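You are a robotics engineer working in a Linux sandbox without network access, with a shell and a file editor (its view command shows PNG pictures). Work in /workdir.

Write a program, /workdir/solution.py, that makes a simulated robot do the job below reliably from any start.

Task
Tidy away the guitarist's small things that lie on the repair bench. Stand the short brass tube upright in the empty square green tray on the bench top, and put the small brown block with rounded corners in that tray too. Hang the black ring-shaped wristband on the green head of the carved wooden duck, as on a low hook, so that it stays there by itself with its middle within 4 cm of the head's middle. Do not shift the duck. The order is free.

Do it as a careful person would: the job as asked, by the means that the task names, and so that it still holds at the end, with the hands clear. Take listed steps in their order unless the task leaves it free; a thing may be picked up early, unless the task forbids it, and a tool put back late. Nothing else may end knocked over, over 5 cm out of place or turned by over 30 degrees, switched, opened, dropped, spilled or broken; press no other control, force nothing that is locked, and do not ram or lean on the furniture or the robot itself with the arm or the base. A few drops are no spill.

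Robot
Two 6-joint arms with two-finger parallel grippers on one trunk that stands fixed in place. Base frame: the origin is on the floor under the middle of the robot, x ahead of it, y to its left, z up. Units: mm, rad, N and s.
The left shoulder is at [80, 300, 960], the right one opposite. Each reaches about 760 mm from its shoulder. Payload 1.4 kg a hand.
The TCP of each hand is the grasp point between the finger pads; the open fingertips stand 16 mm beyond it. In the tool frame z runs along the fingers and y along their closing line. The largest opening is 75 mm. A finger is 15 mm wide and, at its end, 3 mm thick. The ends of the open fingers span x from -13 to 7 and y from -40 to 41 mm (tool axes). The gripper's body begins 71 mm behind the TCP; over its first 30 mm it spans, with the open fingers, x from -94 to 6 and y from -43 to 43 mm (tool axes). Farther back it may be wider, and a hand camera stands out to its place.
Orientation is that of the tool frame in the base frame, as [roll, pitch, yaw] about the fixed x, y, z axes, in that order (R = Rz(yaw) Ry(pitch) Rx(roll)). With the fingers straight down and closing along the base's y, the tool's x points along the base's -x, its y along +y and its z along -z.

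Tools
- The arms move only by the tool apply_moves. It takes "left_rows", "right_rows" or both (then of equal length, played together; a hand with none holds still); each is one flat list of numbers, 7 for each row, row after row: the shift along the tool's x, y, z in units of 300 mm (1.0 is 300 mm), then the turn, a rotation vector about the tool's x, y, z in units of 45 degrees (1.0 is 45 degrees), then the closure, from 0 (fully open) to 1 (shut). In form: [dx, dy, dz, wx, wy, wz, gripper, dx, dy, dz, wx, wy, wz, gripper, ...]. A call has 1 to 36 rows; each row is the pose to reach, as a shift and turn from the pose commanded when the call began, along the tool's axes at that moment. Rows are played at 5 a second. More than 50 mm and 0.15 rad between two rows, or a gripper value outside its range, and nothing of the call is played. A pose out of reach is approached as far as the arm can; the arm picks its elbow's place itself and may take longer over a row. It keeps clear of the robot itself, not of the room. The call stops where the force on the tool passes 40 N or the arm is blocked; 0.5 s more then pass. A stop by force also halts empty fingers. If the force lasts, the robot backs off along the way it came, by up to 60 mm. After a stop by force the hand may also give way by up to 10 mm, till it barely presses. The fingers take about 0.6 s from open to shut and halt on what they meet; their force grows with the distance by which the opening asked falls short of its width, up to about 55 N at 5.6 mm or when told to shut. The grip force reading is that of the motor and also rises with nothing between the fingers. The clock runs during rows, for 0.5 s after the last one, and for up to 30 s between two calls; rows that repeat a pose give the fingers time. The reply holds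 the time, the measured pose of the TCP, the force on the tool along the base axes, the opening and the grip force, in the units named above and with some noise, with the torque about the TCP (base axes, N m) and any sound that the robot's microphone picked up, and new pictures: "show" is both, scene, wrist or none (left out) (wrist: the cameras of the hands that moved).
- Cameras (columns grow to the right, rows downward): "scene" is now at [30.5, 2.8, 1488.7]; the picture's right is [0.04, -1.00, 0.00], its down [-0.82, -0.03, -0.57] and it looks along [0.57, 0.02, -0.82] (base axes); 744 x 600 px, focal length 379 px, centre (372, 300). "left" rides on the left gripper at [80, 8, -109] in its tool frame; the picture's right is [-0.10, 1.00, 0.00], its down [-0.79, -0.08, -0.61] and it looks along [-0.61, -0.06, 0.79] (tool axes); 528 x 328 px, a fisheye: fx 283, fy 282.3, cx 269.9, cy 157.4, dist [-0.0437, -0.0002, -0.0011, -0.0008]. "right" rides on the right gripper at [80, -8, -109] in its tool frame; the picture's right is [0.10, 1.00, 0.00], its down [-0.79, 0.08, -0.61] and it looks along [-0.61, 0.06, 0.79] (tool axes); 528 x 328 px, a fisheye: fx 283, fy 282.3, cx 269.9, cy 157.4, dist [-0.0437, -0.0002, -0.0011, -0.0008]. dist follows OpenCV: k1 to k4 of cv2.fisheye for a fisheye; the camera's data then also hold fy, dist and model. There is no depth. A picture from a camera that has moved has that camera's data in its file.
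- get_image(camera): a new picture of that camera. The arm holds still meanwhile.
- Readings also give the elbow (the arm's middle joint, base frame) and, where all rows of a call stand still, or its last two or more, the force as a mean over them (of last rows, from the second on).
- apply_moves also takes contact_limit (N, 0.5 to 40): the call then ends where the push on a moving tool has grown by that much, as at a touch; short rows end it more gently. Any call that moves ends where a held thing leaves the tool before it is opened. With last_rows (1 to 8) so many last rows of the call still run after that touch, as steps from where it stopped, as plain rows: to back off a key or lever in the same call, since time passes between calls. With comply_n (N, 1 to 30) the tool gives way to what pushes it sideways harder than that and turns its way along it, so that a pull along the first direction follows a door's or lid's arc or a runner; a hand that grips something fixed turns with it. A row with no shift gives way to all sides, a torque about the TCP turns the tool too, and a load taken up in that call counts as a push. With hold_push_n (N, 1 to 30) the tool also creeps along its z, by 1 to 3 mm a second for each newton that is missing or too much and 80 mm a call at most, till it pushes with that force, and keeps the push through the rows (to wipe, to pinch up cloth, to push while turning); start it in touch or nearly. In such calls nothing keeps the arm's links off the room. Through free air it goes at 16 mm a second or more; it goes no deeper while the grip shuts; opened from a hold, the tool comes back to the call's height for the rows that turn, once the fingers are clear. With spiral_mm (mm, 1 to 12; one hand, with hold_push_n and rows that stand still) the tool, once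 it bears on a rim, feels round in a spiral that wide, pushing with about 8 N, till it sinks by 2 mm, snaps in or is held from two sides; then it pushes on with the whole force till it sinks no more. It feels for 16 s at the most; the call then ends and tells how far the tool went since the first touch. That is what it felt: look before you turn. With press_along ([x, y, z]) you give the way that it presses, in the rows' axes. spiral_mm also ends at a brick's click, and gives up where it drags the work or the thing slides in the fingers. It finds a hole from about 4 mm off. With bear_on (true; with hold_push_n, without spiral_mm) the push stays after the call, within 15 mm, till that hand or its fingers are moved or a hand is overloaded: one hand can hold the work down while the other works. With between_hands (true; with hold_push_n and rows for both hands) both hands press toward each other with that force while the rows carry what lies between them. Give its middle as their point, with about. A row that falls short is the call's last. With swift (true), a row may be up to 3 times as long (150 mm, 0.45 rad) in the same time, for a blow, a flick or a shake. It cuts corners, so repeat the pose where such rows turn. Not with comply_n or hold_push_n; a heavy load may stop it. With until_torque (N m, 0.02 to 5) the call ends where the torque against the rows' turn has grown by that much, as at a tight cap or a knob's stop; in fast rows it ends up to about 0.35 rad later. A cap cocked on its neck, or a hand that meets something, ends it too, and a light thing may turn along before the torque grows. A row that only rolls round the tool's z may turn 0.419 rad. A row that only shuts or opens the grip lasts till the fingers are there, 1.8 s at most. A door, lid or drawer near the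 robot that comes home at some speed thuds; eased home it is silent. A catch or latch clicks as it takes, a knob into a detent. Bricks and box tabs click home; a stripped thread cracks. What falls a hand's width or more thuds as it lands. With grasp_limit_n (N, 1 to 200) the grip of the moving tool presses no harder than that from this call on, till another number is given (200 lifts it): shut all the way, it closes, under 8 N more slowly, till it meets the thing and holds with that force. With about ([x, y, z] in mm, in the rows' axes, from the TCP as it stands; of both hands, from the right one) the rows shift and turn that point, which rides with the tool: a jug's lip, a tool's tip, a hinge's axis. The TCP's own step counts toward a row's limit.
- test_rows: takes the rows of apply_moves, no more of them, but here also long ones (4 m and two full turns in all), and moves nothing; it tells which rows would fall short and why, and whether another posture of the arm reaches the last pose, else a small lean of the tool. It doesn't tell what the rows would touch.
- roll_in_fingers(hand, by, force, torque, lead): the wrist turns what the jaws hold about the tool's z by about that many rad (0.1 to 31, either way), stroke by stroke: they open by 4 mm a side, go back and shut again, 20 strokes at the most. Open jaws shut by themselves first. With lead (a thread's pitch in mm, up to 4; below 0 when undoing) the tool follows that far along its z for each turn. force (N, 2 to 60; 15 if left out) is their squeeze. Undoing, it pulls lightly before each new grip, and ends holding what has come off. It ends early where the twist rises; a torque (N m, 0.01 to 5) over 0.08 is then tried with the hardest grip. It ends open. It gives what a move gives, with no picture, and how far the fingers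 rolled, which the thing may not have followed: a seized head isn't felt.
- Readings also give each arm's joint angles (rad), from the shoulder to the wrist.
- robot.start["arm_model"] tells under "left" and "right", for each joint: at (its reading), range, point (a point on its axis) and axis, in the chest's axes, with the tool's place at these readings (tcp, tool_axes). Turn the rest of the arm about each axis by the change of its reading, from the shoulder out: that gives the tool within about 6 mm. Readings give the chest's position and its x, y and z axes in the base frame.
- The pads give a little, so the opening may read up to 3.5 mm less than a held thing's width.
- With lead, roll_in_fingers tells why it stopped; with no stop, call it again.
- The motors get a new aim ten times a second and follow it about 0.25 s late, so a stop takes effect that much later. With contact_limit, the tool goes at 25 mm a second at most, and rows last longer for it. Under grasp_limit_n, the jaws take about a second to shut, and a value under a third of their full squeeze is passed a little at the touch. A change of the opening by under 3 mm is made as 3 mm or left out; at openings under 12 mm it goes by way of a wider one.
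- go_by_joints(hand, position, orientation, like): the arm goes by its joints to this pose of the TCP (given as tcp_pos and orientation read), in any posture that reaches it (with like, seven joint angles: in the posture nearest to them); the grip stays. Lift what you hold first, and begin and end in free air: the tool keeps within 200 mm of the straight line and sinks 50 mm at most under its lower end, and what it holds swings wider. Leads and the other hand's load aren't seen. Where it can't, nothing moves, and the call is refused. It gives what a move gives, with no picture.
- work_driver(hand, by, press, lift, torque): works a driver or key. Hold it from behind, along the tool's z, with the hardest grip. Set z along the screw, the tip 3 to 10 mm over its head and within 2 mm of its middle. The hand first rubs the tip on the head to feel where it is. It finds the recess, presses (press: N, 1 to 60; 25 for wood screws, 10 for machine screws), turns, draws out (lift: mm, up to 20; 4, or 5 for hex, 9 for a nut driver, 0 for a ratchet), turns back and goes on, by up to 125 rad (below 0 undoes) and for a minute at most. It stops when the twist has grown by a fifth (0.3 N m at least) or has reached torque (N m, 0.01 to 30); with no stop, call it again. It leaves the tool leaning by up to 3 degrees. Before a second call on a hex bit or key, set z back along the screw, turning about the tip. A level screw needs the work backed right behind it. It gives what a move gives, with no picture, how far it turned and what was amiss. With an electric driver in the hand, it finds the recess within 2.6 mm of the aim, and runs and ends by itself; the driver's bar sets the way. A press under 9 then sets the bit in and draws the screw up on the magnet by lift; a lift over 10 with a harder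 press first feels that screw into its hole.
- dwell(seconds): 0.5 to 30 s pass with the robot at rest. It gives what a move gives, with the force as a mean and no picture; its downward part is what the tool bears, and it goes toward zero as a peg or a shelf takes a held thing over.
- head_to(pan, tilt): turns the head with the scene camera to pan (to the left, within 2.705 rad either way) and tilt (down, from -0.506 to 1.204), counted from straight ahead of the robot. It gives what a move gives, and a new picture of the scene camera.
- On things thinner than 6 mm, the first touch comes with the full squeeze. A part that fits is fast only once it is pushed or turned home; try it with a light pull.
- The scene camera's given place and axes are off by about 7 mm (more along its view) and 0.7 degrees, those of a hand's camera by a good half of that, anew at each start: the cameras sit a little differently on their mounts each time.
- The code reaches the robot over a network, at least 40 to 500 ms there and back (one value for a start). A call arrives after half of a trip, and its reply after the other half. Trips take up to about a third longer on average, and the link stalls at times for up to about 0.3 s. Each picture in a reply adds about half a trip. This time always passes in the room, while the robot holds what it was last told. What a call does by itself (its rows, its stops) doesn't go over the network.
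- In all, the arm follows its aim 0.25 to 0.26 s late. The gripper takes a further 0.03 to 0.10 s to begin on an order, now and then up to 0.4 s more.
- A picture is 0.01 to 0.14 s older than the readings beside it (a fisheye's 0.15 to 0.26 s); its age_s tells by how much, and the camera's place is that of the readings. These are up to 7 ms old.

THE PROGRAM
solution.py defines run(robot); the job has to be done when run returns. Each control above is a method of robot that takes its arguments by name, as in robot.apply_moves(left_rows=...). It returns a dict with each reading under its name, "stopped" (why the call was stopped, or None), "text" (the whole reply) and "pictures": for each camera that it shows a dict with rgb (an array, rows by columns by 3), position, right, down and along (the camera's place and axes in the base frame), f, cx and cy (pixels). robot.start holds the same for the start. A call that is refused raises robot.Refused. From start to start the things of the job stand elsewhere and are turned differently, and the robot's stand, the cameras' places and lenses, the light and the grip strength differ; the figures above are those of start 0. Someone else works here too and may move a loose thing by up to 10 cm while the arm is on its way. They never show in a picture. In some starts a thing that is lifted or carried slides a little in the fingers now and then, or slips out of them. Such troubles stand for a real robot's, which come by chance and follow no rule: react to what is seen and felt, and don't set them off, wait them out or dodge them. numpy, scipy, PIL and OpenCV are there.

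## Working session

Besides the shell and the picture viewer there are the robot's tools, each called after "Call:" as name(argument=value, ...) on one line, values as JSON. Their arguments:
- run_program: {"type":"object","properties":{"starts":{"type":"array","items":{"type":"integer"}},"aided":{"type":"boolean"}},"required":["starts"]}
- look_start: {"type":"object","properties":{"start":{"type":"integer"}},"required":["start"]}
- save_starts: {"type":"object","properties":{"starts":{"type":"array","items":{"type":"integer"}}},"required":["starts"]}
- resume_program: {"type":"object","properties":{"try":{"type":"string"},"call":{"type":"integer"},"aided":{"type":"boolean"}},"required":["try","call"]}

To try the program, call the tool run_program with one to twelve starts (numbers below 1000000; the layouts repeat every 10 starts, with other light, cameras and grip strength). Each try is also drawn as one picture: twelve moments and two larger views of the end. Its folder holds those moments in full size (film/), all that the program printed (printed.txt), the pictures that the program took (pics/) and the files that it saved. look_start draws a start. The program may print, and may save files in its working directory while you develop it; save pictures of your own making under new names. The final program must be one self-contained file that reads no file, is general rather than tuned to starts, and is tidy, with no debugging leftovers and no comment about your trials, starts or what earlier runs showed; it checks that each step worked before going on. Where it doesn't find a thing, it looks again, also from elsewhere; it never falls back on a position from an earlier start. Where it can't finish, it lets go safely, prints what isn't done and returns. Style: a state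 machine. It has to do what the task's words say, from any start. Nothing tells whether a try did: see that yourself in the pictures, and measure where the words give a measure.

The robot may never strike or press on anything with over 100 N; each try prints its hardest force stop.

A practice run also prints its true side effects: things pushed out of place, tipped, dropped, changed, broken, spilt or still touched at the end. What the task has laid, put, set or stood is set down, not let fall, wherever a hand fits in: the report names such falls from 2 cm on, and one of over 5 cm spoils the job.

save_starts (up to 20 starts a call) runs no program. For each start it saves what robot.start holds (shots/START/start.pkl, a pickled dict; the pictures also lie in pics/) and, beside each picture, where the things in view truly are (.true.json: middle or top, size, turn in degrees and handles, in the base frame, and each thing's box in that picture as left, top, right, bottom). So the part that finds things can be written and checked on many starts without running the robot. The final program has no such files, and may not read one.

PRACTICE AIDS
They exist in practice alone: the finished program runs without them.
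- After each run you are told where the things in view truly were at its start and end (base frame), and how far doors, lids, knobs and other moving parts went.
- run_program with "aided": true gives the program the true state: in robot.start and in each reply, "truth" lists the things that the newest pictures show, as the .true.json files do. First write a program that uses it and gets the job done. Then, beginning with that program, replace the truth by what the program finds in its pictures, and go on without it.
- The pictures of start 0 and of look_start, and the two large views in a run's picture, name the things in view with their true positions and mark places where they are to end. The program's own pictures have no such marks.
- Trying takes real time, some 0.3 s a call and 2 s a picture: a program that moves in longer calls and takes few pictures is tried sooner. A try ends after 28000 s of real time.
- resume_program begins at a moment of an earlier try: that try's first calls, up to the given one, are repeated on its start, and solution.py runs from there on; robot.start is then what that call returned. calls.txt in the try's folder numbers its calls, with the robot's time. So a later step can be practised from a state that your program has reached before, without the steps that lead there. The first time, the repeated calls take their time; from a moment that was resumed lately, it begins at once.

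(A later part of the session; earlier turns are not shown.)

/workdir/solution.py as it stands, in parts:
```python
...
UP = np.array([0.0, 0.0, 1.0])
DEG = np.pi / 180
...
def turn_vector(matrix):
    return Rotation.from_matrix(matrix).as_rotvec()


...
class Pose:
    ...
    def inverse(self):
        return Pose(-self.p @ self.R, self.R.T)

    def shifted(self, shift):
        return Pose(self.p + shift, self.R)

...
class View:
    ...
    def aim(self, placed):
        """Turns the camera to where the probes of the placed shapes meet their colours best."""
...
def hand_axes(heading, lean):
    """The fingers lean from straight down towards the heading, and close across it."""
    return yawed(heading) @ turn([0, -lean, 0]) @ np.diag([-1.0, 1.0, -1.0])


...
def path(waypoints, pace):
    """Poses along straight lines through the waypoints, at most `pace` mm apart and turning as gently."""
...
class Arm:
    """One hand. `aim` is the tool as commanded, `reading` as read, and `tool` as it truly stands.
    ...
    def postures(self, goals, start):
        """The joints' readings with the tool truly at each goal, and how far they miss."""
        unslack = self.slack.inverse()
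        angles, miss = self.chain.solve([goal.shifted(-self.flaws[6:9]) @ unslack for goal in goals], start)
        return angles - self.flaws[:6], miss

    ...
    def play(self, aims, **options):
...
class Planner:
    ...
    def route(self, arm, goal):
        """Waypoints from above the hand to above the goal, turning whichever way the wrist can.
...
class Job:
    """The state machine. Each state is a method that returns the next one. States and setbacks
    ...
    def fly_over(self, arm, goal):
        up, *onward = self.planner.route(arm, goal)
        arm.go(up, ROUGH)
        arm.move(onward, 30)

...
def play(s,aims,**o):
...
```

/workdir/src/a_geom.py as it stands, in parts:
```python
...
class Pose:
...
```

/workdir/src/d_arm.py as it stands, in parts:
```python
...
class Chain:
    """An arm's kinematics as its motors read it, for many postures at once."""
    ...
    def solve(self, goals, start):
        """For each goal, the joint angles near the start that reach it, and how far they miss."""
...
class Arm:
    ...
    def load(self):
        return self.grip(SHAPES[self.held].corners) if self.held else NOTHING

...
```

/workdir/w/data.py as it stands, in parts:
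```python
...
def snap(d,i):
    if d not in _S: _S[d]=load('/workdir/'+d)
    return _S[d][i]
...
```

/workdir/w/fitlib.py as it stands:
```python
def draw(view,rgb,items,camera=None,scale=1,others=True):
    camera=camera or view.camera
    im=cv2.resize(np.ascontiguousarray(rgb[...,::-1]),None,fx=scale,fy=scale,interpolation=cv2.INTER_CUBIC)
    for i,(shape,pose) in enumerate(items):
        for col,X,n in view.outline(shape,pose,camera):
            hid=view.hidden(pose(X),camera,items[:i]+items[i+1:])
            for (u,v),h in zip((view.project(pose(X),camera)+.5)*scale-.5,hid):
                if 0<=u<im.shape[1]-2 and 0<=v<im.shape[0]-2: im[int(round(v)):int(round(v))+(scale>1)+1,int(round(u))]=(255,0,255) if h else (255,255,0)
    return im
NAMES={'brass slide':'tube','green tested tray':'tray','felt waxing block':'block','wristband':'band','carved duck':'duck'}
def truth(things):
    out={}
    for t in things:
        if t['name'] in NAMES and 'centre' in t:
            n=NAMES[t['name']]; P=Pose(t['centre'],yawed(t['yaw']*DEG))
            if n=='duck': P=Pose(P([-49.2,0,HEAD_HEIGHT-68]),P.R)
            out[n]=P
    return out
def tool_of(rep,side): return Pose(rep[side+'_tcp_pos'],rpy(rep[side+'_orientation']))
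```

```bash
cd /workdir && cut -c1-190 runs/027_start42/log.txt | grep -v "watch#" | head -110; ls runs/027_start42
```

```text
    0 SURVEY c0
   12     search tray 0.92/1.0 [ 631.2 -224.8  875. ] up[0. 0. 1.]
   12     search duck 0.71/1.0 [532.  202.8 965.3] up[0. 0. 1.]
   12     search band 0.67/1.0 [594.9   9.  857. ] up[0. 0. 1.]
   12     search block 0.88/1.0 [455.9 -71.6 865. ] up[0. 0. 1.]
   12     search tube 0.80/1.0 [671.8 -28.9 880. ] up[0. 0. 1.]
   12   scene#0 c5  tray:0.91/1.0 duck:0.72/1.0 band:0.68/1.0 block:0.88/1.0 tube:0.80/1.0  2.7s
   12 CHOOSE c5
   12   plan block right block risk 0.10 open 65 at [453.7 -73.8 870.2] lean 44 head 56 4.2s  
   12 APPROACH c5
   26   look#1 c9 d[0.3 0.6 0.7] 0.1 tray:0.90/1.0 duck:0.66/1.0 band:0.85/1.0 block:0.92/1.0 tube:0.83/1.0  0.3s
   26   overlook right 25 True flaws [-0.1 -0.2 -0.4 -0.1  1.   0.9] [3.5 0.4 1.1] mount [  84.6  -11.2 -109.1]
   26 CHOOSE c9
   26   plan block right block risk 0.10 open 65 at [454.5 -72.5 870.2] lean 44 head 56 4.2s  
   26 APPROACH c9
   36   look#2 c12 d[-0.  -1.2 -0.5] 0.3 duck:0.67/1.0  block@[456.  -70.1 865. ] e[12.   0.9  0. ] 0.1s
   36     search block 0.00/0.0 
   39   look#4 c14 d[ 1.8 -0.5 -3.4] 0.4 tray:0.79/0.5 duck:0.61/0.7 band:0.86/1.0 block:0.73/1.0 tube:0.71/1.0  block@[455.4 -71.1 865. ] e[11.4 -0.1  0. ] 0.1s
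   43   look#6 c16 d[ 0.9  0.5 -0.8] 0.1 tray:0.75/0.4 duck:0.61/0.4 band:0.86/0.7 block:0.70/1.0 tube:0.80/1.0  block@[455.  -71.6 865. ] e[11.  -0.6  0. ] 0.1s
   45   look#8 c18 d[-0.1  0.4 -0.2] 0.2 tray:0.63/0.3 duck:0.55/0.3 band:0.78/0.5 block:0.59/1.0 tube:0.85/1.0  block@[455.7 -71.9 865. ] e[11.7 -0.9  0. ] 0.1s
   45 GRASP c18
   48 LIFT c19
   51     grip [-0.8  0.   3.8] SAME q0.51/0.9 w34.4 at [453.9 -69.  894.5] tilt0 ([442.0, -70.0, 894.0], 0)
   51   look#10 c21 d[ 0.5 -0.  -0.2] 0.2 tray:0.78/0.4 band:0.85/0.9 tube:0.80/1.0  0.1s
   51 CARRY c21
   53 FORCED DROP block [ 513.5 -115.2  889.5]
   62     grip [14.4  0.3 20.8] d[15.3  0.3 17. ] [0.2 0.6 0.7] q0.75/0.9 w33.9 at [ 646.3 -204.6  920.1] tilt1 ([635.0, -199.0, 918.0], 1)
   62   look#12 c27 d[-3.9  2.4 -3.4] 0.8 tray:0.11/0.5 duck:0.69/0.9 band:0.90/1.0 tube:0.67/1.0  tray@[ 629.  -224.2  875. ] e[-22.   55.8   0. ] 0.1s
   62     gone tray 0.02/0.7
   62   TROUBLE Trouble('the tray is not where it was')
   62 RECOVER c27
   64 SURVEY c28
   65     search tray 0.77/0.3 [ 656.3 -286.6  875. ] up[0. 0. 1.]
   65   scene#14 c29  tray:0.77/0.3 duck:0.71/1.0 band:0.69/1.0 tube:0.80/1.0  0.6s
   65 CARRY c29
   72     grip [14.4  0.3 20.8] SAME q0.84/0.9 w33.9 at [ 672.5 -284.8  937.2] tilt1 ([664.0, -280.0, 938.0], 1)
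   72   look#15 c33 d[-2.  -0.1  2.3] 0.7 tray:0.91/0.4 tube:0.74/0.3  tray@[ 658.8 -284.8  875. ] e[ 7.8 -4.8  0. ] 0.1s
   75     grip [14.4  0.3 20.8] SAME q0.68/0.9 w33.9 at [ 675.  -284.5  892.9] tilt0 ([668.0, -279.0, 892.0], 1)
   75   look#17 c35 d[ 0.1 -0.3 -0.1] 0.2 tray:0.83/0.5  tray@[ 658.7 -284.5  875. ] e[ 7.7 -4.5  0. ] 0.1s
   79   plan block right tray risk 0.28 open 54 at [ 668.7 -285.5  892.9] lean 45 head 1 0.8s err [4.5 3.1 1.4]
   79 RELEASE c38
   84   look#19 c42 d[ 0.  -0.8  0.7] 0.3 tray:0.93/0.5 tube:0.65/0.2 block:0.93/0.6  block@[ 678.5 -282.9  868. ] e[ 8.5 -3.9 -1. ] 0.1s
   84 CHOOSE c42
   84   plan tube right tube risk 0.11 open 55 at [667.3 -29.7 892. ] lean 56 head 24 1.0s  
   84 APPROACH c42
   93   look#21 c46 d[0. 0. 0.] 0.0   tube@[667.3 -29.7 880. ] e[13.3 -3.7  0. ] 0.1s
   93     search tube 0.00/0.0 
   96   look#23 c48 d[0.9 0.4 0.8] 0.9 tray:0.73/0.2 band:0.75/0.3 tube:0.72/0.8  tube@[666.5 -28.6 880. ] e[12.5 -2.6  0. ] 0.1s
   99   look#25 c50 d[ 1.6 -0.3 -0.2] 0.3 band:0.85/0.7 tube:0.87/1.0  tube@[665.2 -28.2 880. ] e[11.2 -2.2  0. ] 0.1s
  102   look#27 c53 d[ 0.1  0.  -1. ] 0.1 band:0.85/0.7 tube:0.86/1.0  tube@[665.  -28.2 880. ] e[11.  -2.2  0. ] 0.1s
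  107   look#29 c57 d[-0.1 -0.6  0.4] 0.2 band:0.88/0.9 tube:0.86/1.0  tube@[664.9 -27.9 880. ] e[10.9 -1.9  0. ] 0.1s
  107 GRASP c57
  110 LIFT c58
  112 STOP c59 stopped in row 3 (right hand): the held thing left the tool; the commanded pose is now the measured one
  112   TROUBLE Trouble('the tube slipped out of the fingers')
  112 RECOVER c59
  117 SURVEY c62
  126     search tube 0.79/1.0 [667.6 -28.9 880. ] up[0. 0. 1.]
  126   scene#31 c65  tray:0.93/1.0 duck:0.72/1.0 band:0.69/1.0 block:0.81/1.0 tube:0.80/1.0  0.3s
  126 CHOOSE c65
  126   plan tube right tube risk 0.24 open 55 at [667.7 -29.1 892. ] lean 56 head 39 0.9s  
  126 APPROACH c65
  136   look#32 c68 d[-0.1 -1.3  1.3] 0.6 duck:0.70/0.5  tube@[667.7 -29.1 880. ] e[14.7 -2.1  0. ] 0.1s
  136     search tube 0.00/0.6 [651.9 142.  880. ] up[0. 0. 1.]
  140   look#34 c70 d[ 0.1 -2.1  0.3] 0.3 duck:0.60/0.8 band:0.78/0.5 tube:0.79/0.7  tube@[665.5 -29.8 880. ] e[12.5 -2.8  0. ] 0.1s
  144   look#36 c73 d[ 0.7  1.1 -1. ] 0.4 duck:0.54/0.5 band:0.90/1.0 tube:0.91/1.0  tube@[664.7 -30.2 880. ] e[11.7 -3.2  0. ] 0.1s
  149   look#38 c77 d[-0.1  0.4 -1.5] 0.1 duck:0.57/0.6 band:0.91/1.0 tube:0.91/1.0  tube@[665.  -30.5 880. ] e[12.  -3.5  0. ] 0.1s
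  149 GRASP c77
  152 LIFT c78
  156     grip [8.8 0.  5.3] SAME q0.80/0.7 w22.5 at [664.5 -30.1 911.5] tilt0 ([652.0, -27.0, 911.0], 1)
  156   look#40 c81 d[ 0.1 -0.6  0.5] 0.2 duck:0.54/0.5 band:0.90/0.9  0.1s
  156 CARRY c81
  157 FORCED DROP tube [655.7 -87.9 905. ]
  163   TROUBLE Trouble('the tube slipped out of the fingers')
  163 RECOVER c85
  167 SURVEY c87
  176     search tube 0.63/1.0 [ 625.3 -120.5  862.5] up[-1.  0.  0.]
  176   scene#42 c90  tray:0.93/1.0 duck:0.71/1.0 band:0.69/1.0 block:0.82/1.0 tube:0.61/1.0  0.9s
  176 CHOOSE c90
  176   plan band left band risk 0.39 open 34 at [578.  -21.7 867.3] lean 48 head -14 2.5s  
  176 APPROACH c90
  186   look#43 c94 d[ 1.1  0.6 -0.1] 0.1 tray:0.85/0.4 duck:0.63/1.0 band:0.87/1.0 tube:0.59/0.4  0.3s
  186   overlook left 25 True flaws [-0.3  0.4  0.1  1.7  0.3 -0.1] [16.   3.2  0.5] mount [  79.4   13.3 -107.2]
  186 CHOOSE c94
  186   plan band left band risk 0.39 open 34 at [578.8 -21.6 867.3] lean 48 head -14 2.6s  
  186 APPROACH c94
  196   look#44 c97 d[-0.1 -4.6  1.3] 1.4 tray:0.85/0.6 block:0.75/0.4  band@[592.4   8.6 857. ] e[12.4 -1.4  0. ] 0.1s
  196     search band 0.00/0.0 
  199   look#46 c99 d[ 0.1 -1.7 -0.6] 0.1 tray:0.89/1.0 band:0.89/1.0 tube:0.55/1.0  band@[595.1   7.8 857. ] e[15.1 -2.2  0. ] 0.1s
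  204   look#48 c103 d[ 0.2  0.7 -1. ] 0.2 tray:0.78/0.9 band:0.90/1.0 tube:0.53/1.0  band@[594.7   7.9 857. ] e[14.7 -2.1  0. ] 0.1s
  208   look#50 c106 d[ 1.4 -0.5 -0.7] 0.3 tray:0.74/0.9 band:0.93/0.9 tube:0.54/0.8  band@[595.1   6.6 857. ] e[15.1 -3.4  0. ] 0.1s
  208 GRASP c106
  211 LIFT c107
  213     grip [ 2.7 30.8  9.4] d[-0.6 -1.7 -0.2] [-0.9  0.1  1. ] q0.85/0.8 w5.3 at [594.5   8.  882. ] tilt2 ([578.0, 11.0, 882.0], 2)
  213   look#52 c109 d[-1.4  1.   0.5] 0.1 tray:0.77/0.9 tube:0.57/1.0  0.1s
  213 CARRY c109
  219     grip [ 2.7 30.8  9.4] SAME q0.88/0.8 w5.3 at [ 546.7  198.3 1004.5] tilt24 ([530.0, 196.0, 1007.0], 24)
  219   look#54 c112 d[-0.  -3.9  4.1] 0.6 tray:0.89/0.7 duck:0.74/0.6 block:0.75/0.5 tube:0.75/1.0  duck@[529.7 200.1 965.3] e[15.9  0.1  0. ] 0.1s
  224     grip [ 2.7 30.8  9.4] SAME q0.79/0.8 w5.3 at [542.1 197.2 990.4] tilt24 ([526.0, 198.0, 988.0], 24)
  224   look#56 c116 d[0.1 0.1 0.1] 0.1 tray:0.89/0.7 duck:0.58/0.5 block:0.72/0.4 tube:0.76/1.0  duck@[529.  200.1 965.3] e[15.2  0.1  0. ] 0.1s
  227   plan band left duck risk 0.63 open 13 at [524.6 167.2 970.2] lean 24 head -1 0.7s err [ 4.3  1.6 -0.3]
  227 RELEASE c118
  232   look#58 c122 d[ 0.4 -0.4  0.2] 0.1 tray:0.89/0.7 duck:0.77/0.5 block:0.69/0.4 tube:0.74/1.0 band:0.65/0.7  band@[527.6 202.2 954.9] e[15.6 -0.8  1.9] 0.1s
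  232 CHOOSE c122
  232   plan tube right tube risk 0.15 open 55 at [ 631.  -113.9  869.9] lean 40 head 47 1.9s  
  232 APPROACH c122
  248   look#60 c127 d[ 0.6 -0.7  1.3] 0.7 duck:0.63/0.8 band:0.39/0.6  tube@[ 625.5 -120.   862.5] e[ 8.5 -2.   0.5] 0.1s
  248     search tube 0.00/0.0 
  251   look#62 c129 d[-3.5 -0.2  3.4] 0.6 tray:0.85/0.3 duck:0.55/0.8 block:0.77/0.3 tube:0.76/0.9 band:0.45/0.7  tube@[ 626.1 -122.8  862.5] e[ 9.1 -4.8  0.5] 0.1s
  256   look#64 c132 d[-0.6 -0.2 -0.7] 0.4 tray:0.55/0.3 duck:0.48/0.7 tube:0.71/1.0 band:0.48/0.7  tube@[ 624.9 -123.3  862.5] e[ 7.9 -5.3  0.5] 0.1s
calls.txt
film
film.png
log.txt
moves.txt
pics
printed.txt
snap.pkl
solution.py
```

```bash
cd /workdir && cut -c1-190 runs/027_start40/log.txt | grep -v "watch#" | sed -n 70,115p; echo; cut -c1-190 runs/027_start42/log.txt | grep -v "watch#" | sed -n 111,175p
```

```text
  166     grip [3.1 0.3 5.9] d[3.1 0.3 2.7] [ 0.7 -3.3  0.4] q0.63/0.9 w34.3 at [ 637.4 -260.7  936.5] tilt3 ([640.0, -250.0, 936.0], 7)
  166   look#35 c67 d[ 3.8  2.1 -1.7] 0.8 tray:0.89/0.4 duck:0.67/0.4 band:0.92/1.0 tube:0.85/1.0  tray@[ 621.9 -277.5  875. ] e[ 1.9 -7.5  0. ] 0.1s
  171     grip [3.1 0.3 5.9] SAME q0.74/0.9 w34.3 at [ 636.5 -261.3  890.1] tilt1 ([635.0, -254.0, 889.0], 2)
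  171   look#37 c71 d[ 0.3 -0.6 -1.2] 0.1 tray:0.65/0.5 duck:0.61/0.5 band:0.85/0.7 tube:0.81/0.6  tray@[ 621.7 -277.2  875. ] e[ 1.7 -7.2  0. ] 0.1s
  173     grip [3.1 0.3 5.9] SAME q0.58/0.9 w34.3 at [ 637.4 -260.3  894.3] tilt0 ([636.0, -254.0, 894.0], 3)
  173   look#39 c73 d[ 0.2 -0.6 -0.3] 0.1 tray:0.65/0.5 duck:0.59/0.4 band:0.87/0.7 tube:0.79/0.6  tray@[ 622.1 -276.3  875. ] e[ 2.1 -6.3  0. ] 0.1s
  176   plan block right tray risk 0.46 open 54 at [ 635.6 -262.5  870.3] lean 44 head 34 1.1s err [6.3 2.6 4.2]
  176 RELEASE c75
  181   look#41 c79 d[-0.5  1.1  0.9] 0.3 tray:0.89/0.5 duck:0.60/0.4 band:0.91/1.0 tube:0.82/1.0 block:0.88/0.7  block@[ 642.5 -260.1  868. ] e[ 1.5 -8.1 -1. ] 0.1s
  181 CHOOSE c79
  181   plan tube right tube risk 0.10 open 55 at [655. -64. 892.] lean 52 head 37 1.4s  
  181 APPROACH c79
  190   look#43 c83 d[-0.2 -1.   0.1] 0.6 duck:0.73/0.5  tube@[655. -64. 880.] e[ 1. -7.  0.] 0.1s
  190     search tube 0.03/0.7 [671.7 126.7 880. ] up[0. 0. 1.]
  194   look#45 c85 d[-0.8 -2.3  1.1] 0.4 duck:0.63/0.6 band:0.65/0.2 tube:0.84/0.8  tube@[656.3 -62.8 880. ] e[ 2.3 -5.8  0. ] 0.1s
  197   look#47 c87 d[-0.5  0.1 -1.2] 0.8 duck:0.45/0.4 band:0.80/0.5 tube:0.88/1.0  tube@[656.  -63.3 880. ] e[ 2.  -6.3  0. ] 0.1s
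  200   look#49 c89 d[0.1 1.  1.3] 0.7 duck:0.47/0.4 band:0.90/1.0 tube:0.93/1.0  tube@[655.7 -64.9 880. ] e[ 1.7 -7.9  0. ] 0.1s
  200 GRASP c89
  203 LIFT c90
  206     grip [6.  0.  3.5] SAME q0.81/0.6 w22.4 at [653.1 -63.1 906.6] tilt1 ([651.0, -56.0, 905.0], 1)
  206   look#51 c93 d[-0.2 -0.6 -1.9] 0.2 duck:0.46/0.4 band:0.84/0.6  0.1s
  206 CARRY c93
  208 FORCED DROP tube [ 641.4 -100.4  905.5]
  216     grip [28.5  0.3 21.7] d[22.5  0.3 18.2] [-0.7 -0.4  0.7] q0.82/0.9 w22.4 at [ 593.7 -296.1  926.9] tilt2 ([593.0, -284.0, 929.0], 2)
  216     gone block 0.08/0.8
  216   look#53 c99 d[0.7 1.1 2.6] 0.6 tray:0.12/0.4 band:0.85/0.3 LOST block tray@[ 621.9 -277.4  875. ] e[ 2.9 78.6  0. ] 0.1s
  216     gone tray 0.01/0.6
  216   TROUBLE Trouble('the block is not where it was')
  216 RECOVER c99
  218 SURVEY c100
  220     search tray 0.45/0.3 [ 611.3 -362.   875. ] up[0. 0. 1.]
  220     search block 0.29/1.0 [718.9 282.3 875. ] up[-1.  0.  0.]
  220   scene#55 c101  duck:0.73/1.0 band:0.77/1.0 LOST tray,block 4.4s
  231     search tray 0.91/1.0 [ 615.1 -363.3  875. ] up[0. 0. 1.]
  231     search block 0.83/0.8 [ 630.8 -340.   868. ] up[0. 0. 1.]
  231   scene#56 c105  tray:0.92/1.0 duck:0.71/1.0 band:0.76/1.0 block:0.82/0.8  1.4s
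  231 CARRY c105
  237     grip [28.5  0.3 21.7] SAME q0.81/0.9 w22.4 at [ 582.3 -375.2  953.7] tilt1 ([582.0, -369.0, 953.0], 1)
  237   look#57 c107 d[-2.9 -1.1 -0.8] 0.8 tray:0.91/0.4 band:0.91/1.0 block:0.81/0.4  tray@[ 618.7 -365.4  875. ] e[-1.3 -8.4  0. ] 0.1s
  242     grip [28.5  0.3 21.7] SAME q0.72/0.6 w22.4 at [ 586.4 -374.4  907.2] tilt0 ([588.0, -364.0, 907.0], 0)
  242   look#59 c110 d[ 0.2  0.9 -1.4] 0.2 tray:0.80/0.5 band:0.86/1.0 block:0.71/0.2  tray@[ 618.5 -365.6  875. ] e[-1.5 -8.6  0. ] 0.1s
  245   plan tube right tray risk 0.13 open 42 at [ 586.1 -373.2  918.8] lean 51 head 22 0.8s err [ 1.9 -0.6 -1.4]
  245 RELEASE c112
  250   look#61 c116 d[-0.1  0.5  0.5] 0.2 tray:0.91/0.4 band:0.91/1.0 block:0.75/0.4 tube:0.80/0.4  tube@[ 587.9 -372.8  883. ] e[-1.1 -8.8 -1. ] 0.1s
  250 CHOOSE c116
  250   plan band left band risk 0.50 open 34 at [580.5 -15.3 867.3] lean 48 head -19 2.0s  

  258   look#66 c134 d[-0.5 -0.  -0.5] 0.2 tray:0.22/0.3 duck:0.44/0.7 tube:0.57/1.0 band:0.40/0.4  tube@[ 625.1 -124.4  862.5] e[ 8.1 -6.4  0.5] 0.1s
  258 GRASP c134
  262 LIFT c135
  265     grip [11.3  0.   1.3] SAME q0.59/0.9 w22.8 at [ 624.2 -123.6  895.2] tilt90 ([617.0, -118.0, 894.0], 90)
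  265   look#68 c138 d[ 0.  -0.2  0. ] 0.1 tray:0.67/0.3 duck:0.50/0.7 block:0.10/0.2 band:0.51/0.7  0.1s
  265 CARRY c138
  270     grip [11.3  0.   1.3] SAME q0.62/0.9 w22.8 at [ 477.5 -276.6  926.1] tilt90 ([468.0, -272.0, 925.0], 89)
  270   look#70 c140 d[-0.8  1.9 -1.5] 1.1 tray:0.71/0.4 block:0.53/0.3  0.1s
  274     grip [11.3  0.   1.3] SAME q0.62/0.9 w22.8 at [ 477.4 -275.3  892.1] tilt90 ([469.0, -273.0, 891.0], 89)
  274   look#72 c143 d[-0.3 -0.6 -0.5] 0.2 tray:0.72/0.5  0.1s
  277   plan tube right None risk 0.22 open 39 at [ 478.5 -267.2  870.7] lean 40 head 93 1.1s err [-1.3  0.8 -1.1]
  277 RELEASE c145
  282   look#74 c149 d[-0.5 -0.6  1.9] 0.4 tray:0.72/0.4 block:0.51/0.3 tube:0.69/0.7  tube@[ 476.6 -274.7  862.5] e[ 6.6 -2.7  0.5] 0.1s
  282 CHOOSE c149
  282   plan tube right tube risk 0.53 open 55 at [ 477.6 -290.1  870.5] lean -32 head -86 5.9s  
  282 APPROACH c149
  302   look#76 c154 d[ 2.9  0.4 -0.1] 1.4 tray:0.91/0.8 block:0.85/0.6 tube:0.77/1.0  tube@[ 477.4 -274.6  862.5] e[ 7.4 -2.6  0.5] 0.1s
  307   TROUBLE Trouble('the right hand does not get to its place')
  307 RECOVER c157
  309 SURVEY c158
  309   TROUBLE Trouble('there is no free way for the right hand')
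  309 RECOVER c158
  311 SURVEY c159
  311   TROUBLE Trouble('there is no free way for the right hand')
  311 RECOVER c159
  312 SURVEY c160
  312   TROUBLE Trouble('there is no free way for the right hand')
  312 RECOVER c160
  314 SURVEY c161
  314   TROUBLE Trouble('there is no free way for the right hand')
  314 RECOVER c161
  316 SURVEY c162
  316   TROUBLE Trouble('there is no free way for the right hand')
  316 RECOVER c162
  317 SURVEY c163
  317   TROUBLE Trouble('there is no free way for the right hand')
  317 RECOVER c163
  319 SURVEY c164
  319   TROUBLE Trouble('there is no free way for the right hand')
  319 RECOVER c164
  320 SURVEY c165
  320   TROUBLE Trouble('there is no free way for the right hand')
  320 RECOVER c165
  322 SURVEY c166
  322   TROUBLE Trouble('there is no free way for the right hand')
  322 RECOVER c166
  324 SURVEY c167
  324   TROUBLE Trouble('there is no free way for the right hand')
  324 RECOVER c167
  325 SURVEY c168
  325   TROUBLE Trouble('there is no free way for the right hand')
  325 RECOVER c168
  327 SURVEY c169
  327   TROUBLE Trouble('there is no free way for the right hand')
  327 RECOVER c169
  329 SURVEY c170
  329   TROUBLE Trouble('there is no free way for the right hand')
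  329 RECOVER c170
  330 SURVEY c171
  330   TROUBLE Trouble('there is no free way for the right hand')
  330 RECOVER c171
  332 SURVEY c172
  332   TROUBLE Trouble('there is no free way for the right hand')
  332 RECOVER c172
  334 SURVEY c173
```

```bash
cd /workdir && sed -n '/^14[5-9] \|^15[0-9] /p' runs/027_start42/moves.txt | cut -c1-200; tail -12 runs/027_start42/log.txt | cut -c1-200; tail -5 runs/027_start42/moves.txt; grep -n "^15[2-8]" runs/027_start42/calls.txt | cut -c1-250; cat runs/027_start42/printed.txt | tail -5
```

```text
145 277 r 4 cmd [  1.4   3.  -15.2] at [468.7, -260.8, 870.9] F [-0.6, -0.3, 0.5] w 22.8
146 279 r 5 cmd [0. 0. 0.] at [468.7, -260.3, 871.0] F [-1.3, -0.6, 0.3] w 38.8
147 280 r 3 cmd [ 0.9 -4.5 41.7] at [468.5, -262.0, 901.8] F [0.8, 0.6, -1.3] w 38.8
148 281 r 4 cmd [-0.9  1.4 34.8] at [466.6, -262.2, 936.0] F [0.9, 0.4, -2.6] w 38.8
149 282 r 1 cmd [0. 0. 0.] at [466.7, -262.2, 936.0] F [-0.1, 1.3, -1.8] w 38.8
150 290 r 5 cmd [0. 0. 0.] at [467.0, -262.5, 937.4] F [-2.1, 1.0, -1.9] w 54.7
151 292 r 6 cmd [-27.2  -0.6  99.8] at [466.6, -261.3, 1038.8] F [1.3, -0.3, -1.4] w 54.7
152 300 r 36 cmd [-31.5  15.8  36.3] at [480.7, -308.5, 1038.2] F [0.4, -0.1, -1.3] w 54.7
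153 302 r 26 cmd [ 13.2 -80.  -44.2] at [475.7, -316.9, 1040.6] F [0.4, 0.3, 1.4] w 54.7
154 302 r 1 cmd [0. 0. 0.] at [475.8, -317.0, 1040.4] F [-2.6, 1.8, -0.7] w 54.7
155 306 r 27 cmd [  17.     6.5 -107.8] at [497.3, -338.0, 1012.2] F [0.3, -0.1, -1.0] w 54.7
156 306 r 16 cmd [ 1.4 -2.8 -4.3] at [496.6, -340.0, 1012.3] F [-3.7, 2.6, -3.0] w 54.7
157 307 r 16 cmd [ 0. -0. -0.] at [496.7, -340.5, 1013.3] F [-1.5, 0.5, -1.8] w 54.7
  334 SURVEY c173
  334   TROUBLE Trouble('there is no free way for the right hand')
  334 RECOVER c173
  335 SURVEY c174
  335   TROUBLE Trouble('there is no free way for the right hand')
  335 ABANDON c174
  340   TROUBLE Trouble('the right hand does not get to its place')
  340 ABANDON c177
  346   TROUBLE Trouble('the right hand does not get to its place')
  346 ABANDON c180
  352   TROUBLE Trouble('the right hand does not get to its place')
  352 END effort 198 {'block': True, 'tube': False, 'band': True} [('tray', [651.0, -280.0, 875.0], 0), ('duck', [563.0, 201.0, 918.0], 0), ('band', [512.0, 203.0, 953.0], 33), ('block', [670.0, -279.
179 344 r 7 cmd [-0.  0.  0.] at [495.3, -343.5, 1028.3] F [-3.8, 2.1, -1.5] w 54.7
180 346 r 7 cmd [-0.1  0.1  0. ] at [496.7, -344.4, 1028.7] F [-6.0, 4.2, -2.1] w 54.7
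181 348 r 8 cmd [ 0.7 -3.9  6.6] at [499.8, -347.2, 1034.2] F [-4.1, 2.4, -3.1] w 54.7
182 350 r 7 cmd [-0.  0.  0.] at [499.0, -347.7, 1038.0] F [-1.6, 1.6, 0.2] w 54.7
183 352 r 7 cmd [ 0.5 -0.5 -0.2] at [499.6, -350.1, 1034.4] F [-4.4, 3.2, -2.0] w 54.7
152:152 300.0 s apply_moves
153:153 301.6 s apply_moves
154:154 302.5 s apply_moves
155:155 305.7 s apply_moves
156:156 306.5 s apply_moves
157:157 307.3 s apply_moves
158:158 309.0 s dwell
survey: there is no free way for the right hand
abandon: the right hand does not get to its place
abandon: the right hand does not get to its place
abandon: the right hand does not get to its place
Not done: the tube does not stand in the tray
```

View /workdir/runs/027_start42/film.png

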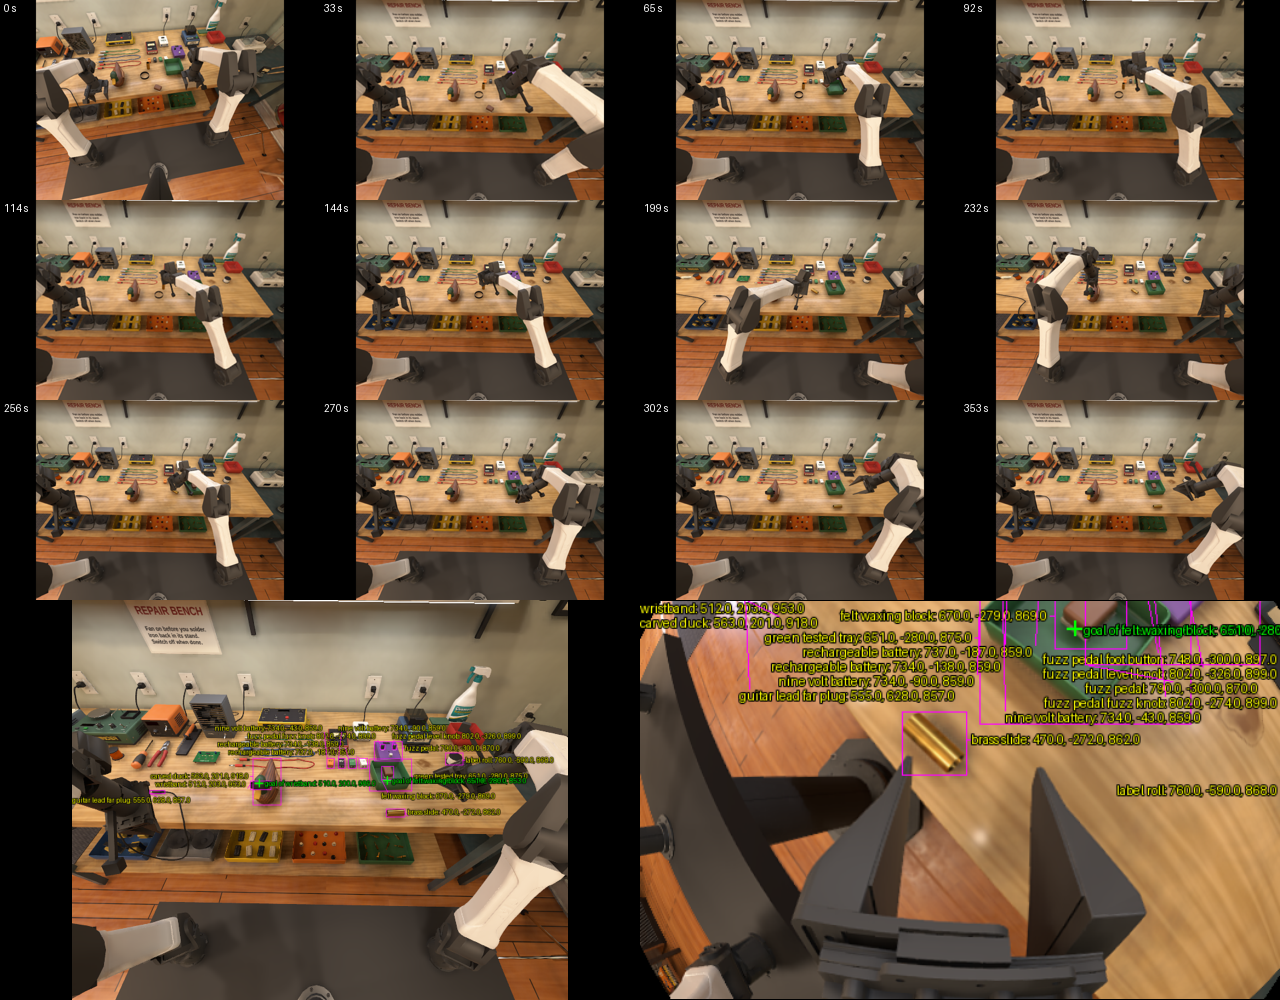

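```bash
cd /workdir && cat w/p4.py; cat w/dev.py; python3 - <<'E'
import pickle,numpy as np
exec(open('w/dev.py').read())
np.set_printoptions(precision=2,suppress=True,linewidth=200)
import glob
st=pickle.load(open(sorted(glob.glob('shots/*/start.pkl'))[0],'rb'))
c=Chain(st,'right'); print(c.limits, c.zero)
S=pickle.load(open('runs/027_start42/snap.pkl','rb'))
for s in S[-4:]:
    T=Pose(*s['tool']); print(s['call'],s['kind'],T.p,c.solve([T],c.zero))
E
```

```text
# offline: routes of the loads in the 10 layouts
exec(open('w/dev.py').read())
class R: pass
for s in [int(a) for a in sys.argv[1:]]:
    r=R(); r.start=pickle.load(open(f'shots/{s}/start.pkl','rb')); job=Job(r)
    log=pickle.load(open(f'runs/004_start{s if s>4 else s+10}/log.pkl','rb')); T=truth([l[4] for l in log if l[0]=='head'][0]['truth'])
    b=job.bench; b.poses=T; b.lost=set(); b.front=422
    for n in (['tube','block','band'] if s==1 else DESTINATION):
        risk,arm,p=job.planner.transfer(n,True)
        if p is None: print(n,'NONE'); continue
        t0=time.time(); w=job.planner.route(arm,p.stations[0]); e=[int(x.p[2]-BENCH) for x in w]
        t=p.stations[-1]; g=t.inverse()@T[n]; pl=job.planner.places(arm,n,g,p.width,True)[0]; del T[n]
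        a0=arm.angles; arm.angles=arm.postures([t.shifted(30*UP)],arm.chain.zero)[0][0]; arm.held,arm.grip,arm.opening=n,g,p.width
        t0=time.time(); w=job.planner.route(arm,pl.stations[0])
        print(s,n,f'{time.time()-t0:.1f}s',' '.join(f'{x(g.p)[0]:.0f}:{x(arm.load)[:,2].min()-BENCH:.0f}' for x in w),'room',min(b.clearance(x(np.r_[arm.load,HAND_BODY])) for x in path(w,5)).round(),'| empty',min(e),max(e))
        T[n]=pl.stations[-1]@g; arm.held=None; arm.angles=a0; arm.opening=75
import pickle,json,sys,time,glob
for _f in sorted(glob.glob('/workdir/src/[a-z]_*.py'))+['/workdir/w/fitlib.py']: exec(compile(open(_f).read(),_f,'exec'))
np.set_printoptions(precision=1,suppress=True,linewidth=170)
def rpy(o): return Rotation.from_euler('xyz',o).as_matrix()
[[-2.58  3.02]
 [-1.54  2.06]
 [ 0.03  3.05]
 [-1.54  1.54]
 [ 0.03  3.11]
 [-2.06  2.06]] [-0.    0.47  1.63  1.04  1.57 -0.  ]
149 track [ 474.81 -267.69  935.  ] (array([[-0.1 ,  0.63,  1.21,  1.42,  0.89, -1.78]]), array([0.]))
149 check [ 474.17 -268.21  937.14] (array([[-0.1 ,  0.64,  1.2 ,  1.43,  0.89, -1.78]]), array([0.]))
154 track [ 474.66 -317.97 1043.05] (array([[-0.33,  0.65,  0.89,  1.58,  0.99,  0.83]]), array([0.]))
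154 check [ 480.29 -318.77 1044.67] (array([[-0.33,  0.65,  0.88,  1.56,  0.99,  0.84]]), array([0.]))
```

```bash
cd /workdir && cp -r src w/src_v7 && cat src/[a-z]_*.py > w/final_v7.py && cat > w/t9.py <<'E'
def run(robot):
    import numpy as np
    a=Arm(robot,'right'); print(a.angles.round(2))
    for dz in (-30,-60,-100):
        v=a.reading.R.T@[0,0,dz]/300
        print(dz,robot.test_rows(right_rows=[*map(float,v),0,0,0,0.3])['text'][:400])
    g=Pose([477.6,-314,940.5],hand_axes(-86*DEG,-32*DEG)); s=a.reading.inverse()@g
    print(a.chain.solve([g],a.angles))
    print(robot.test_rows(right_rows=[*map(float,s.p/300),*map(float,turn_vector(s.R)/(45*DEG)),0.3])['text'][:400])
E
cat src/[a-z]_*.py w/t9.py > solution.py
```

```text
(no output)
```

Call:
resume_program(try="027_start42", call=154)

```text
start 42: the program ran to its end; ended at 303 s after 4 calls; force stops 0; side effects: slide tipped; good tray was pushed out of place; picture: runs/028_start42/film.png
truly, at the start (base frame, mm): brass slide middle [654.0, -26.0, 880.0], turned -165.0 degrees; green tested tray top [620.0, -220.0, 853.0], turned 0.0 degrees; felt waxing block middle [444.0, -71.0, 865.0], turned 57.0 degrees; wristband middle [580.0, 10.0, 857.0], turned 0.0 degrees; carved duck middle [563.0, 200.0, 918.0], turned 0.0 degrees; green tested tray middle [620.0, -220.0, 875.0], turned 0.0 degrees; red instrument lead plug middle [710.0, 348.0, 857.0], turned 0.0 degrees; fuzz pedal foot button middle [748.0, -300.0, 897.0], slid to -0.0 (shut 0.0, open 3.0); red instrument lead far plug middle [750.0, 338.0, 857.0], turned 0.0 degrees; rechargeable battery middle [734.0, -186.0, 859.0], turned 99.0 degrees; red instrument lead middle [730.0, 174.0, 854.0]; guitar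 lead far plug middle [555.0, 628.0, 857.0], turned -1.0 degrees; rechargeable battery middle [734.0, -138.0, 859.0], turned 94.0 degrees; blue instrument lead plug middle [785.0, 348.0, 857.0], turned 0.0 degrees; fuzz pedal middle [790.0, -300.0, 870.0], turned -90.0 degrees; nine volt battery middle [734.0, -90.0, 859.0], turned 89.0 degrees
truly, at the end (base frame, mm): brass slide middle [470.0, -272.0, 862.0], turned -175.0 degrees; green tested tray top [651.0, -280.0, 853.0], turned 6.0 degrees; felt waxing block middle [670.0, -279.0, 869.0], turned 4.0 degrees; wristband middle [512.0, 203.0, 953.0], turned 12.0 degrees; carved duck middle [563.0, 201.0, 918.0], turned -2.0 degrees; green tested tray middle [651.0, -280.0, 875.0], turned 6.0 degrees; fuzz pedal foot button middle [748.0, -300.0, 897.0], slid to -0.0 (shut 0.0, open 3.0); rechargeable battery middle [737.0, -187.0, 859.0], turned 99.0 degrees; fuzz pedal level knob middle [802.0, -326.0, 899.0], turned to 135.0 degrees (shut 0.0, open 270.0); fuzz pedal middle [790.0, -300.0, 870.0], turned -90.0 degrees; fuzz pedal fuzz knob middle [802.0, -274.0, 899.0], turned to 135.0 degrees (shut 0.0, open 270.0); rechargeable battery middle [734.0, -138.0, 859.0], turned 94.0 degrees; nine volt battery middle [734.0, -90.0, 859.0], turned 89.0 degrees; guitar lead far plug middle [555.0, 628.0, 857.0], turned -1.0 degrees; nine volt battery middle [734.0, -43.0, 859.0], turned 84.0 degrees; label roll middle [760.0, -590.0, 868.0], turned 0.0 degrees
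truly, parts that move: fuzz pedal foot button slides from 0 (shut) to 3 (open) mm: -0 at the start, -0 to -0 on the way, -0 at the end; fuzz pedal fuzz knob turns from 0 (shut) to 270 (open) degrees: 135 at the start, 135 to 135 on the way, 135 at the end; battery tester test button slides from 0 (shut) to 3 (open) mm: -0 at the start, -0 to -0 on the way, -0 at the end; fuzz pedal level knob turns from 0 (shut) to 270 (open) degrees: 135 at the start, 135 to 135 on the way, 135 at the end
[-0.34  0.63  0.94  1.53  0.96  0.82]
-30 every row is in reach
-60 every row is in reach
-100 every row is in reach
(array([[-0.3153136 ,  0.82189251,  1.02698312,  1.52345399,  1.05746217,
         1.12500727]]), array([1.4542588e-15]))
every row is in reach
```

```bash
cd /workdir && cat > w/t9.py <<'E'
def run(robot):
    import numpy as np
    np.set_printoptions(precision=2,suppress=True)
    a=Arm(robot,'right')
    def show(r):
        print(r['stopped'],'|',[l[:260] for l in r['text'].split('\n') if not l.startswith(('left_','right_','chest','head','time_s'))],a.reading.p,a.angles)
    for h in (-100,):
        g=Pose([477.6,-314,940.5],hand_axes(h*DEG,-36*DEG)); print(a.chain.solve([g],a.angles))
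        try: show(a.play(path([a.aim,g],15)[1:]))
        except Trouble as t: print(t)
        show(a.play([a.aim]*3))
        show(a.play([a.aim.shifted(20*UP)]*3))
    print(sorted(robot.dwell(seconds=0.5)))
E
cat src/[a-z]_*.py w/t9.py > solution.py
```

```text
(no output)
```

Call:
resume_program(try="027_start42", call=154)

```text
start 42: the program ran to its end; ended at 309 s after 4 calls; force stops 0; side effects: slide tipped; good tray was pushed out of place; picture: runs/029_start42/film.png
truly, at the start (base frame, mm): brass slide middle [654.0, -26.0, 880.0], turned -165.0 degrees; green tested tray top [620.0, -220.0, 853.0], turned 0.0 degrees; felt waxing block middle [444.0, -71.0, 865.0], turned 57.0 degrees; wristband middle [580.0, 10.0, 857.0], turned 0.0 degrees; carved duck middle [563.0, 200.0, 918.0], turned 0.0 degrees; green tested tray middle [620.0, -220.0, 875.0], turned 0.0 degrees; red instrument lead plug middle [710.0, 348.0, 857.0], turned 0.0 degrees; fuzz pedal foot button middle [748.0, -300.0, 897.0], slid to -0.0 (shut 0.0, open 3.0); red instrument lead far plug middle [750.0, 338.0, 857.0], turned 0.0 degrees; rechargeable battery middle [734.0, -186.0, 859.0], turned 99.0 degrees; red instrument lead middle [730.0, 174.0, 854.0]; guitar lead far plug middle [555.0, 628.0, 857.0], turned -1.0 degrees; rechargeable battery middle [734.0, -138.0, 859.0], turned 94.0 degrees; blue instrument lead plug middle [785.0, 348.0, 857.0], turned 0.0 degrees; fuzz pedal middle [790.0, -300.0, 870.0], turned -90.0 degrees; nine volt battery middle [734.0, -90.0, 859.0], turned 89.0 degrees
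truly, at the end (base frame, mm): brass slide middle [470.0, -272.0, 862.0], turned -175.0 degrees; green tested tray top [651.0, -280.0, 853.0], turned 6.0 degrees; felt waxing block middle [670.0, -279.0, 869.0], turned 4.0 degrees; wristband middle [512.0, 203.0, 953.0], turned 12.0 degrees; carved duck middle [563.0, 201.0, 918.0], turned -2.0 degrees; green tested tray middle [651.0, -280.0, 875.0], turned 6.0 degrees; fuzz pedal foot button middle [748.0, -300.0, 897.0], slid to -0.0 (shut 0.0, open 3.0); rechargeable battery middle [737.0, -187.0, 859.0], turned 99.0 degrees; fuzz pedal middle [790.0, -300.0, 870.0], turned -90.0 degrees; rechargeable battery middle [734.0, -138.0, 859.0], turned 94.0 degrees; fuzz pedal level knob middle [802.0, -326.0, 899.0], turned to 135.0 degrees (shut 0.0, open 270.0); fuzz pedal fuzz knob middle [802.0, -274.0, 899.0], turned to 135.0 degrees (shut 0.0, open 270.0); nine volt battery middle [734.0, -90.0, 859.0], turned 89.0 degrees; nine volt battery middle [734.0, -43.0, 859.0], turned 84.0 degrees; label roll middle [760.0, -590.0, 868.0], turned 0.0 degrees; guitar lead far plug middle [555.0, 628.0, 857.0], turned -1.0 degrees
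truly, parts that move: fuzz pedal foot button slides from 0 (shut) to 3 (open) mm: -0 at the start, -0 to -0 on the way, -0 at the end; fuzz pedal level knob turns from 0 (shut) to 270 (open) degrees: 135 at the start, 135 to 135 on the way, 135 at the end; fuzz pedal fuzz knob turns from 0 (shut) to 270 (open) degrees: 135 at the start, 135 to 135 on the way, 135 at the end; battery tester test button slides from 0 (shut) to 3 (open) mm: -0 at the start, -0 to -0 on the way, -0 at the end
(array([[-0.35,  0.66,  1.33,  1.28,  0.95,  1.35]]), array([0.]))
None | ["right joints allow a turn about the tool's z of: [0.698, -3.491]"] [ 477.9 -315.1  941.9] [-0.35  0.66  1.32  1.28  0.97  1.34]
None | ["right joints allow a turn about the tool's z of: [0.698, -3.491]"] [ 477.9 -315.1  941.9] [-0.35  0.66  1.32  1.28  0.97  1.34]
None | ["right joints allow a turn about the tool's z of: [0.698, -3.491]"] [ 477.9 -315.7  954.3] [-0.35  0.66  1.27  1.34  0.97  1.34]
['chest axes', 'chest position', 'head pan, tilt', 'left_elbow', 'left_finger_force', 'left_ft_force', 'left_grip_width', 'left_joint angles', 'left_mean force', 'left_orientation', 'left_tcp_pos', 'left_torque', 'pictures', 'right_elbow', 'right_finger_force', 'right_ft_force', 'right_grip_width', 'right_joint angles', 'right_mean force', 'right_orientation', 'right_tcp_pos', 'right_torque', 'stopped', 'text', 'time_s']
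```

```bash
cd /workdir && sed -i 's/for h in (-100,)/for h in (-78,)/; s/-36\*DEG/-32*DEG/' w/t9.py && cat src/[a-z]_*.py w/t9.py > solution.py
```

```text
(no output)
```

Call:
resume_program(try="027_start42", call=154)

```text
start 42: the program ran to its end; ended at 307 s after 4 calls; force stops 0; side effects: slide tipped; good tray was pushed out of place; picture: runs/030_start42/film.png
truly, at the start (base frame, mm): brass slide middle [654.0, -26.0, 880.0], turned -165.0 degrees; green tested tray top [620.0, -220.0, 853.0], turned 0.0 degrees; felt waxing block middle [444.0, -71.0, 865.0], turned 57.0 degrees; wristband middle [580.0, 10.0, 857.0], turned 0.0 degrees; carved duck middle [563.0, 200.0, 918.0], turned 0.0 degrees; green tested tray middle [620.0, -220.0, 875.0], turned 0.0 degrees; red instrument lead plug middle [710.0, 348.0, 857.0], turned 0.0 degrees; fuzz pedal foot button middle [748.0, -300.0, 897.0], slid to -0.0 (shut 0.0, open 3.0); red instrument lead far plug middle [750.0, 338.0, 857.0], turned 0.0 degrees; rechargeable battery middle [734.0, -186.0, 859.0], turned 99.0 degrees; red instrument lead middle [730.0, 174.0, 854.0]; guitar lead far plug middle [555.0, 628.0, 857.0], turned -1.0 degrees; rechargeable battery middle [734.0, -138.0, 859.0], turned 94.0 degrees; blue instrument lead plug middle [785.0, 348.0, 857.0], turned 0.0 degrees; fuzz pedal middle [790.0, -300.0, 870.0], turned -90.0 degrees; nine volt battery middle [734.0, -90.0, 859.0], turned 89.0 degrees
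truly, at the end (base frame, mm): brass slide middle [470.0, -272.0, 862.0], turned -175.0 degrees; green tested tray top [651.0, -280.0, 853.0], turned 6.0 degrees; felt waxing block middle [670.0, -279.0, 869.0], turned 4.0 degrees; wristband middle [512.0, 203.0, 953.0], turned 12.0 degrees; carved duck middle [563.0, 201.0, 918.0], turned -2.0 degrees; green tested tray middle [651.0, -280.0, 875.0], turned 6.0 degrees; fuzz pedal foot button middle [748.0, -300.0, 897.0], slid to -0.0 (shut 0.0, open 3.0); rechargeable battery middle [737.0, -187.0, 859.0], turned 99.0 degrees; fuzz pedal middle [790.0, -300.0, 870.0], turned -90.0 degrees; fuzz pedal level knob middle [802.0, -326.0, 899.0], turned to 135.0 degrees (shut 0.0, open 270.0); fuzz pedal fuzz knob middle [802.0, -274.0, 899.0], turned to 135.0 degrees (shut 0.0, open 270.0); rechargeable battery middle [734.0, -138.0, 859.0], turned 94.0 degrees; nine volt battery middle [734.0, -90.0, 859.0], turned 89.0 degrees; guitar lead far plug middle [555.0, 628.0, 857.0], turned -1.0 degrees; nine volt battery middle [734.0, -43.0, 859.0], turned 84.0 degrees; label roll middle [760.0, -590.0, 868.0], turned 0.0 degrees
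truly, parts that move: fuzz pedal foot button slides from 0 (shut) to 3 (open) mm: -0 at the start, -0 to -0 on the way, -0 at the end; fuzz pedal level knob turns from 0 (shut) to 270 (open) degrees: 135 at the start, 135 to 135 on the way, 135 at the end; fuzz pedal fuzz knob turns from 0 (shut) to 270 (open) degrees: 135 at the start, 135 to 135 on the way, 135 at the end; battery tester test button slides from 0 (shut) to 3 (open) mm: -0 at the start, -0 to -0 on the way, -0 at the end
(array([[-0.3 ,  0.95,  0.81,  1.68,  1.09,  0.99]]), array([0.]))
None | ['right hand out of reach, approached as far as the arm can: row 3 (row 3: joint 4 at its end (1 is at the shoulder); short by 11.0 mm and 0.052 rad)', "right joints allow a turn about the tool's z of: [1.047, 0.0]"] [ 476.4 -316.4 1015.7] [-0.33  0.67  0.96  1.53  1.    0.86]
None | ["right joints allow a turn about the tool's z of: [1.047, 0.0]"] [ 476.3 -316.4 1015.6] [-0.33  0.67  0.96  1.53  1.    0.86]
None | ['right hand out of reach, approached as far as the arm can: row 1 (row 1: joint 4 at its end (1 is at the shoulder); short by 15.0 mm and 0.0 rad)', "right joints allow a turn about the tool's z of: [1.047, 0.0]"] [ 475.3 -316.2 1016. ] [-0.33  0.67  0.96  1.54  1.    0.86]
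['chest axes', 'chest position', 'head pan, tilt', 'left_elbow', 'left_finger_force', 'left_ft_force', 'left_grip_width', 'left_joint angles', 'left_mean force', 'left_orientation', 'left_tcp_pos', 'left_torque', 'pictures', 'right_elbow', 'right_finger_force', 'right_ft_force', 'right_grip_width', 'right_joint angles', 'right_mean force', 'right_orientation', 'right_tcp_pos', 'right_torque', 'stopped', 'text', 'time_s']
```

```bash
cd /workdir && python3 - <<'E'
exec(open('w/dev.py').read())
np.set_printoptions(precision=2,suppress=True,linewidth=200)
st=pickle.load(open('shots/2/start.pkl','rb'))
c=Chain(st,'right')
S=pickle.load(open('runs/027_start42/snap.pkl','rb'))
a,b=Pose(*S[-3]['after']['tube']),Pose(*S[-1]['after']['tube'])
print(a.p,b.p,turn_vector(b.R@a.R.T)/DEG)
first=Pose([476,-314,940.5],hand_axes(-86*DEG,-32*DEG)); g=b@a.inverse()@first
t=Pose(*S[-1]['tool'])
print(t.p,turn_vector(g.R@t.R.T)/DEG)
P=path([t,g],24.5); print(len(P))
q,m=c.solve(P,c.solve([t],c.zero)[0][0]); print(np.c_[q,m])
E
grep -c . runs/027_start42/calls.txt; ls runs/027_start42/pics | tail -5
```

```text
[ 476.58 -274.71  862.5 ] [ 477.37 -274.61  862.5 ] [-0.    0.    0.79]
[ 480.29 -318.77 1044.67] [  2.72  25.17 -11.73]
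6
[[-0.33  0.65  0.88  1.55  0.99  0.84  0.  ]
 [-0.33  0.67  0.93  1.54  1.01  0.9   0.  ]
 [-0.32  0.7   0.96  1.54  1.02  0.95  0.  ]
 [-0.32  0.74  0.99  1.53  1.04  1.    0.  ]
 [-0.32  0.78  1.    1.53  1.05  1.06  0.  ]
 [-0.31  0.83  1.01  1.54  1.06  1.11  0.  ]]
183
165_scene.png
171_right.json
171_right.png
171_scene.json
171_scene.png
```

```bash
cd /workdir && python3 - <<'E' > w/t9.py
exec(open('w/dev.py').read())
S=pickle.load(open('runs/027_start42/snap.pkl','rb'))
s=S[-4]
print('TOOL=',[x.round(4).tolist() for x in s['tool']])
print('POSES=',{n:[x.round(4).tolist() for x in p] for n,p in s['after'].items()})
print('''
def run(robot):
    np.set_printoptions(precision=3,suppress=True)
    class Spy:
        start=robot.start
        def apply_moves(s,**k):
            r=robot.apply_moves(**k); print(len(k['right_rows'])//7,r['stopped'],[l[:300] for l in r['text'].split('\\n') if not l.startswith(('left_','right_','chest','head','time_s','right joints'))],r['right_joint angles']); return r
    j=Job(Spy()); a=j.arms[0]; j.bench.poses={n:Pose(*p) for n,p in POSES.items()}; j.bench.lost=set()
    sl=a.reading.inverse()@Pose(*TOOL); a.flaws[9:12]=sl.p; a.flaws[12:]=turn_vector(sl.R); print(a.flaws)
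    g=Pose([476,-314,940.5],hand_axes(-86*DEG,-32*DEG))
    w=j.planner.route(a,g); print([int(x.p[2]) for x in w]); print(a.postures(w,a.angles)[0][:,3])
    j.fly_over(a,g)
''')
E
cat src/[a-z]_*.py w/t9.py > solution.py
```

```text
(no output)
```

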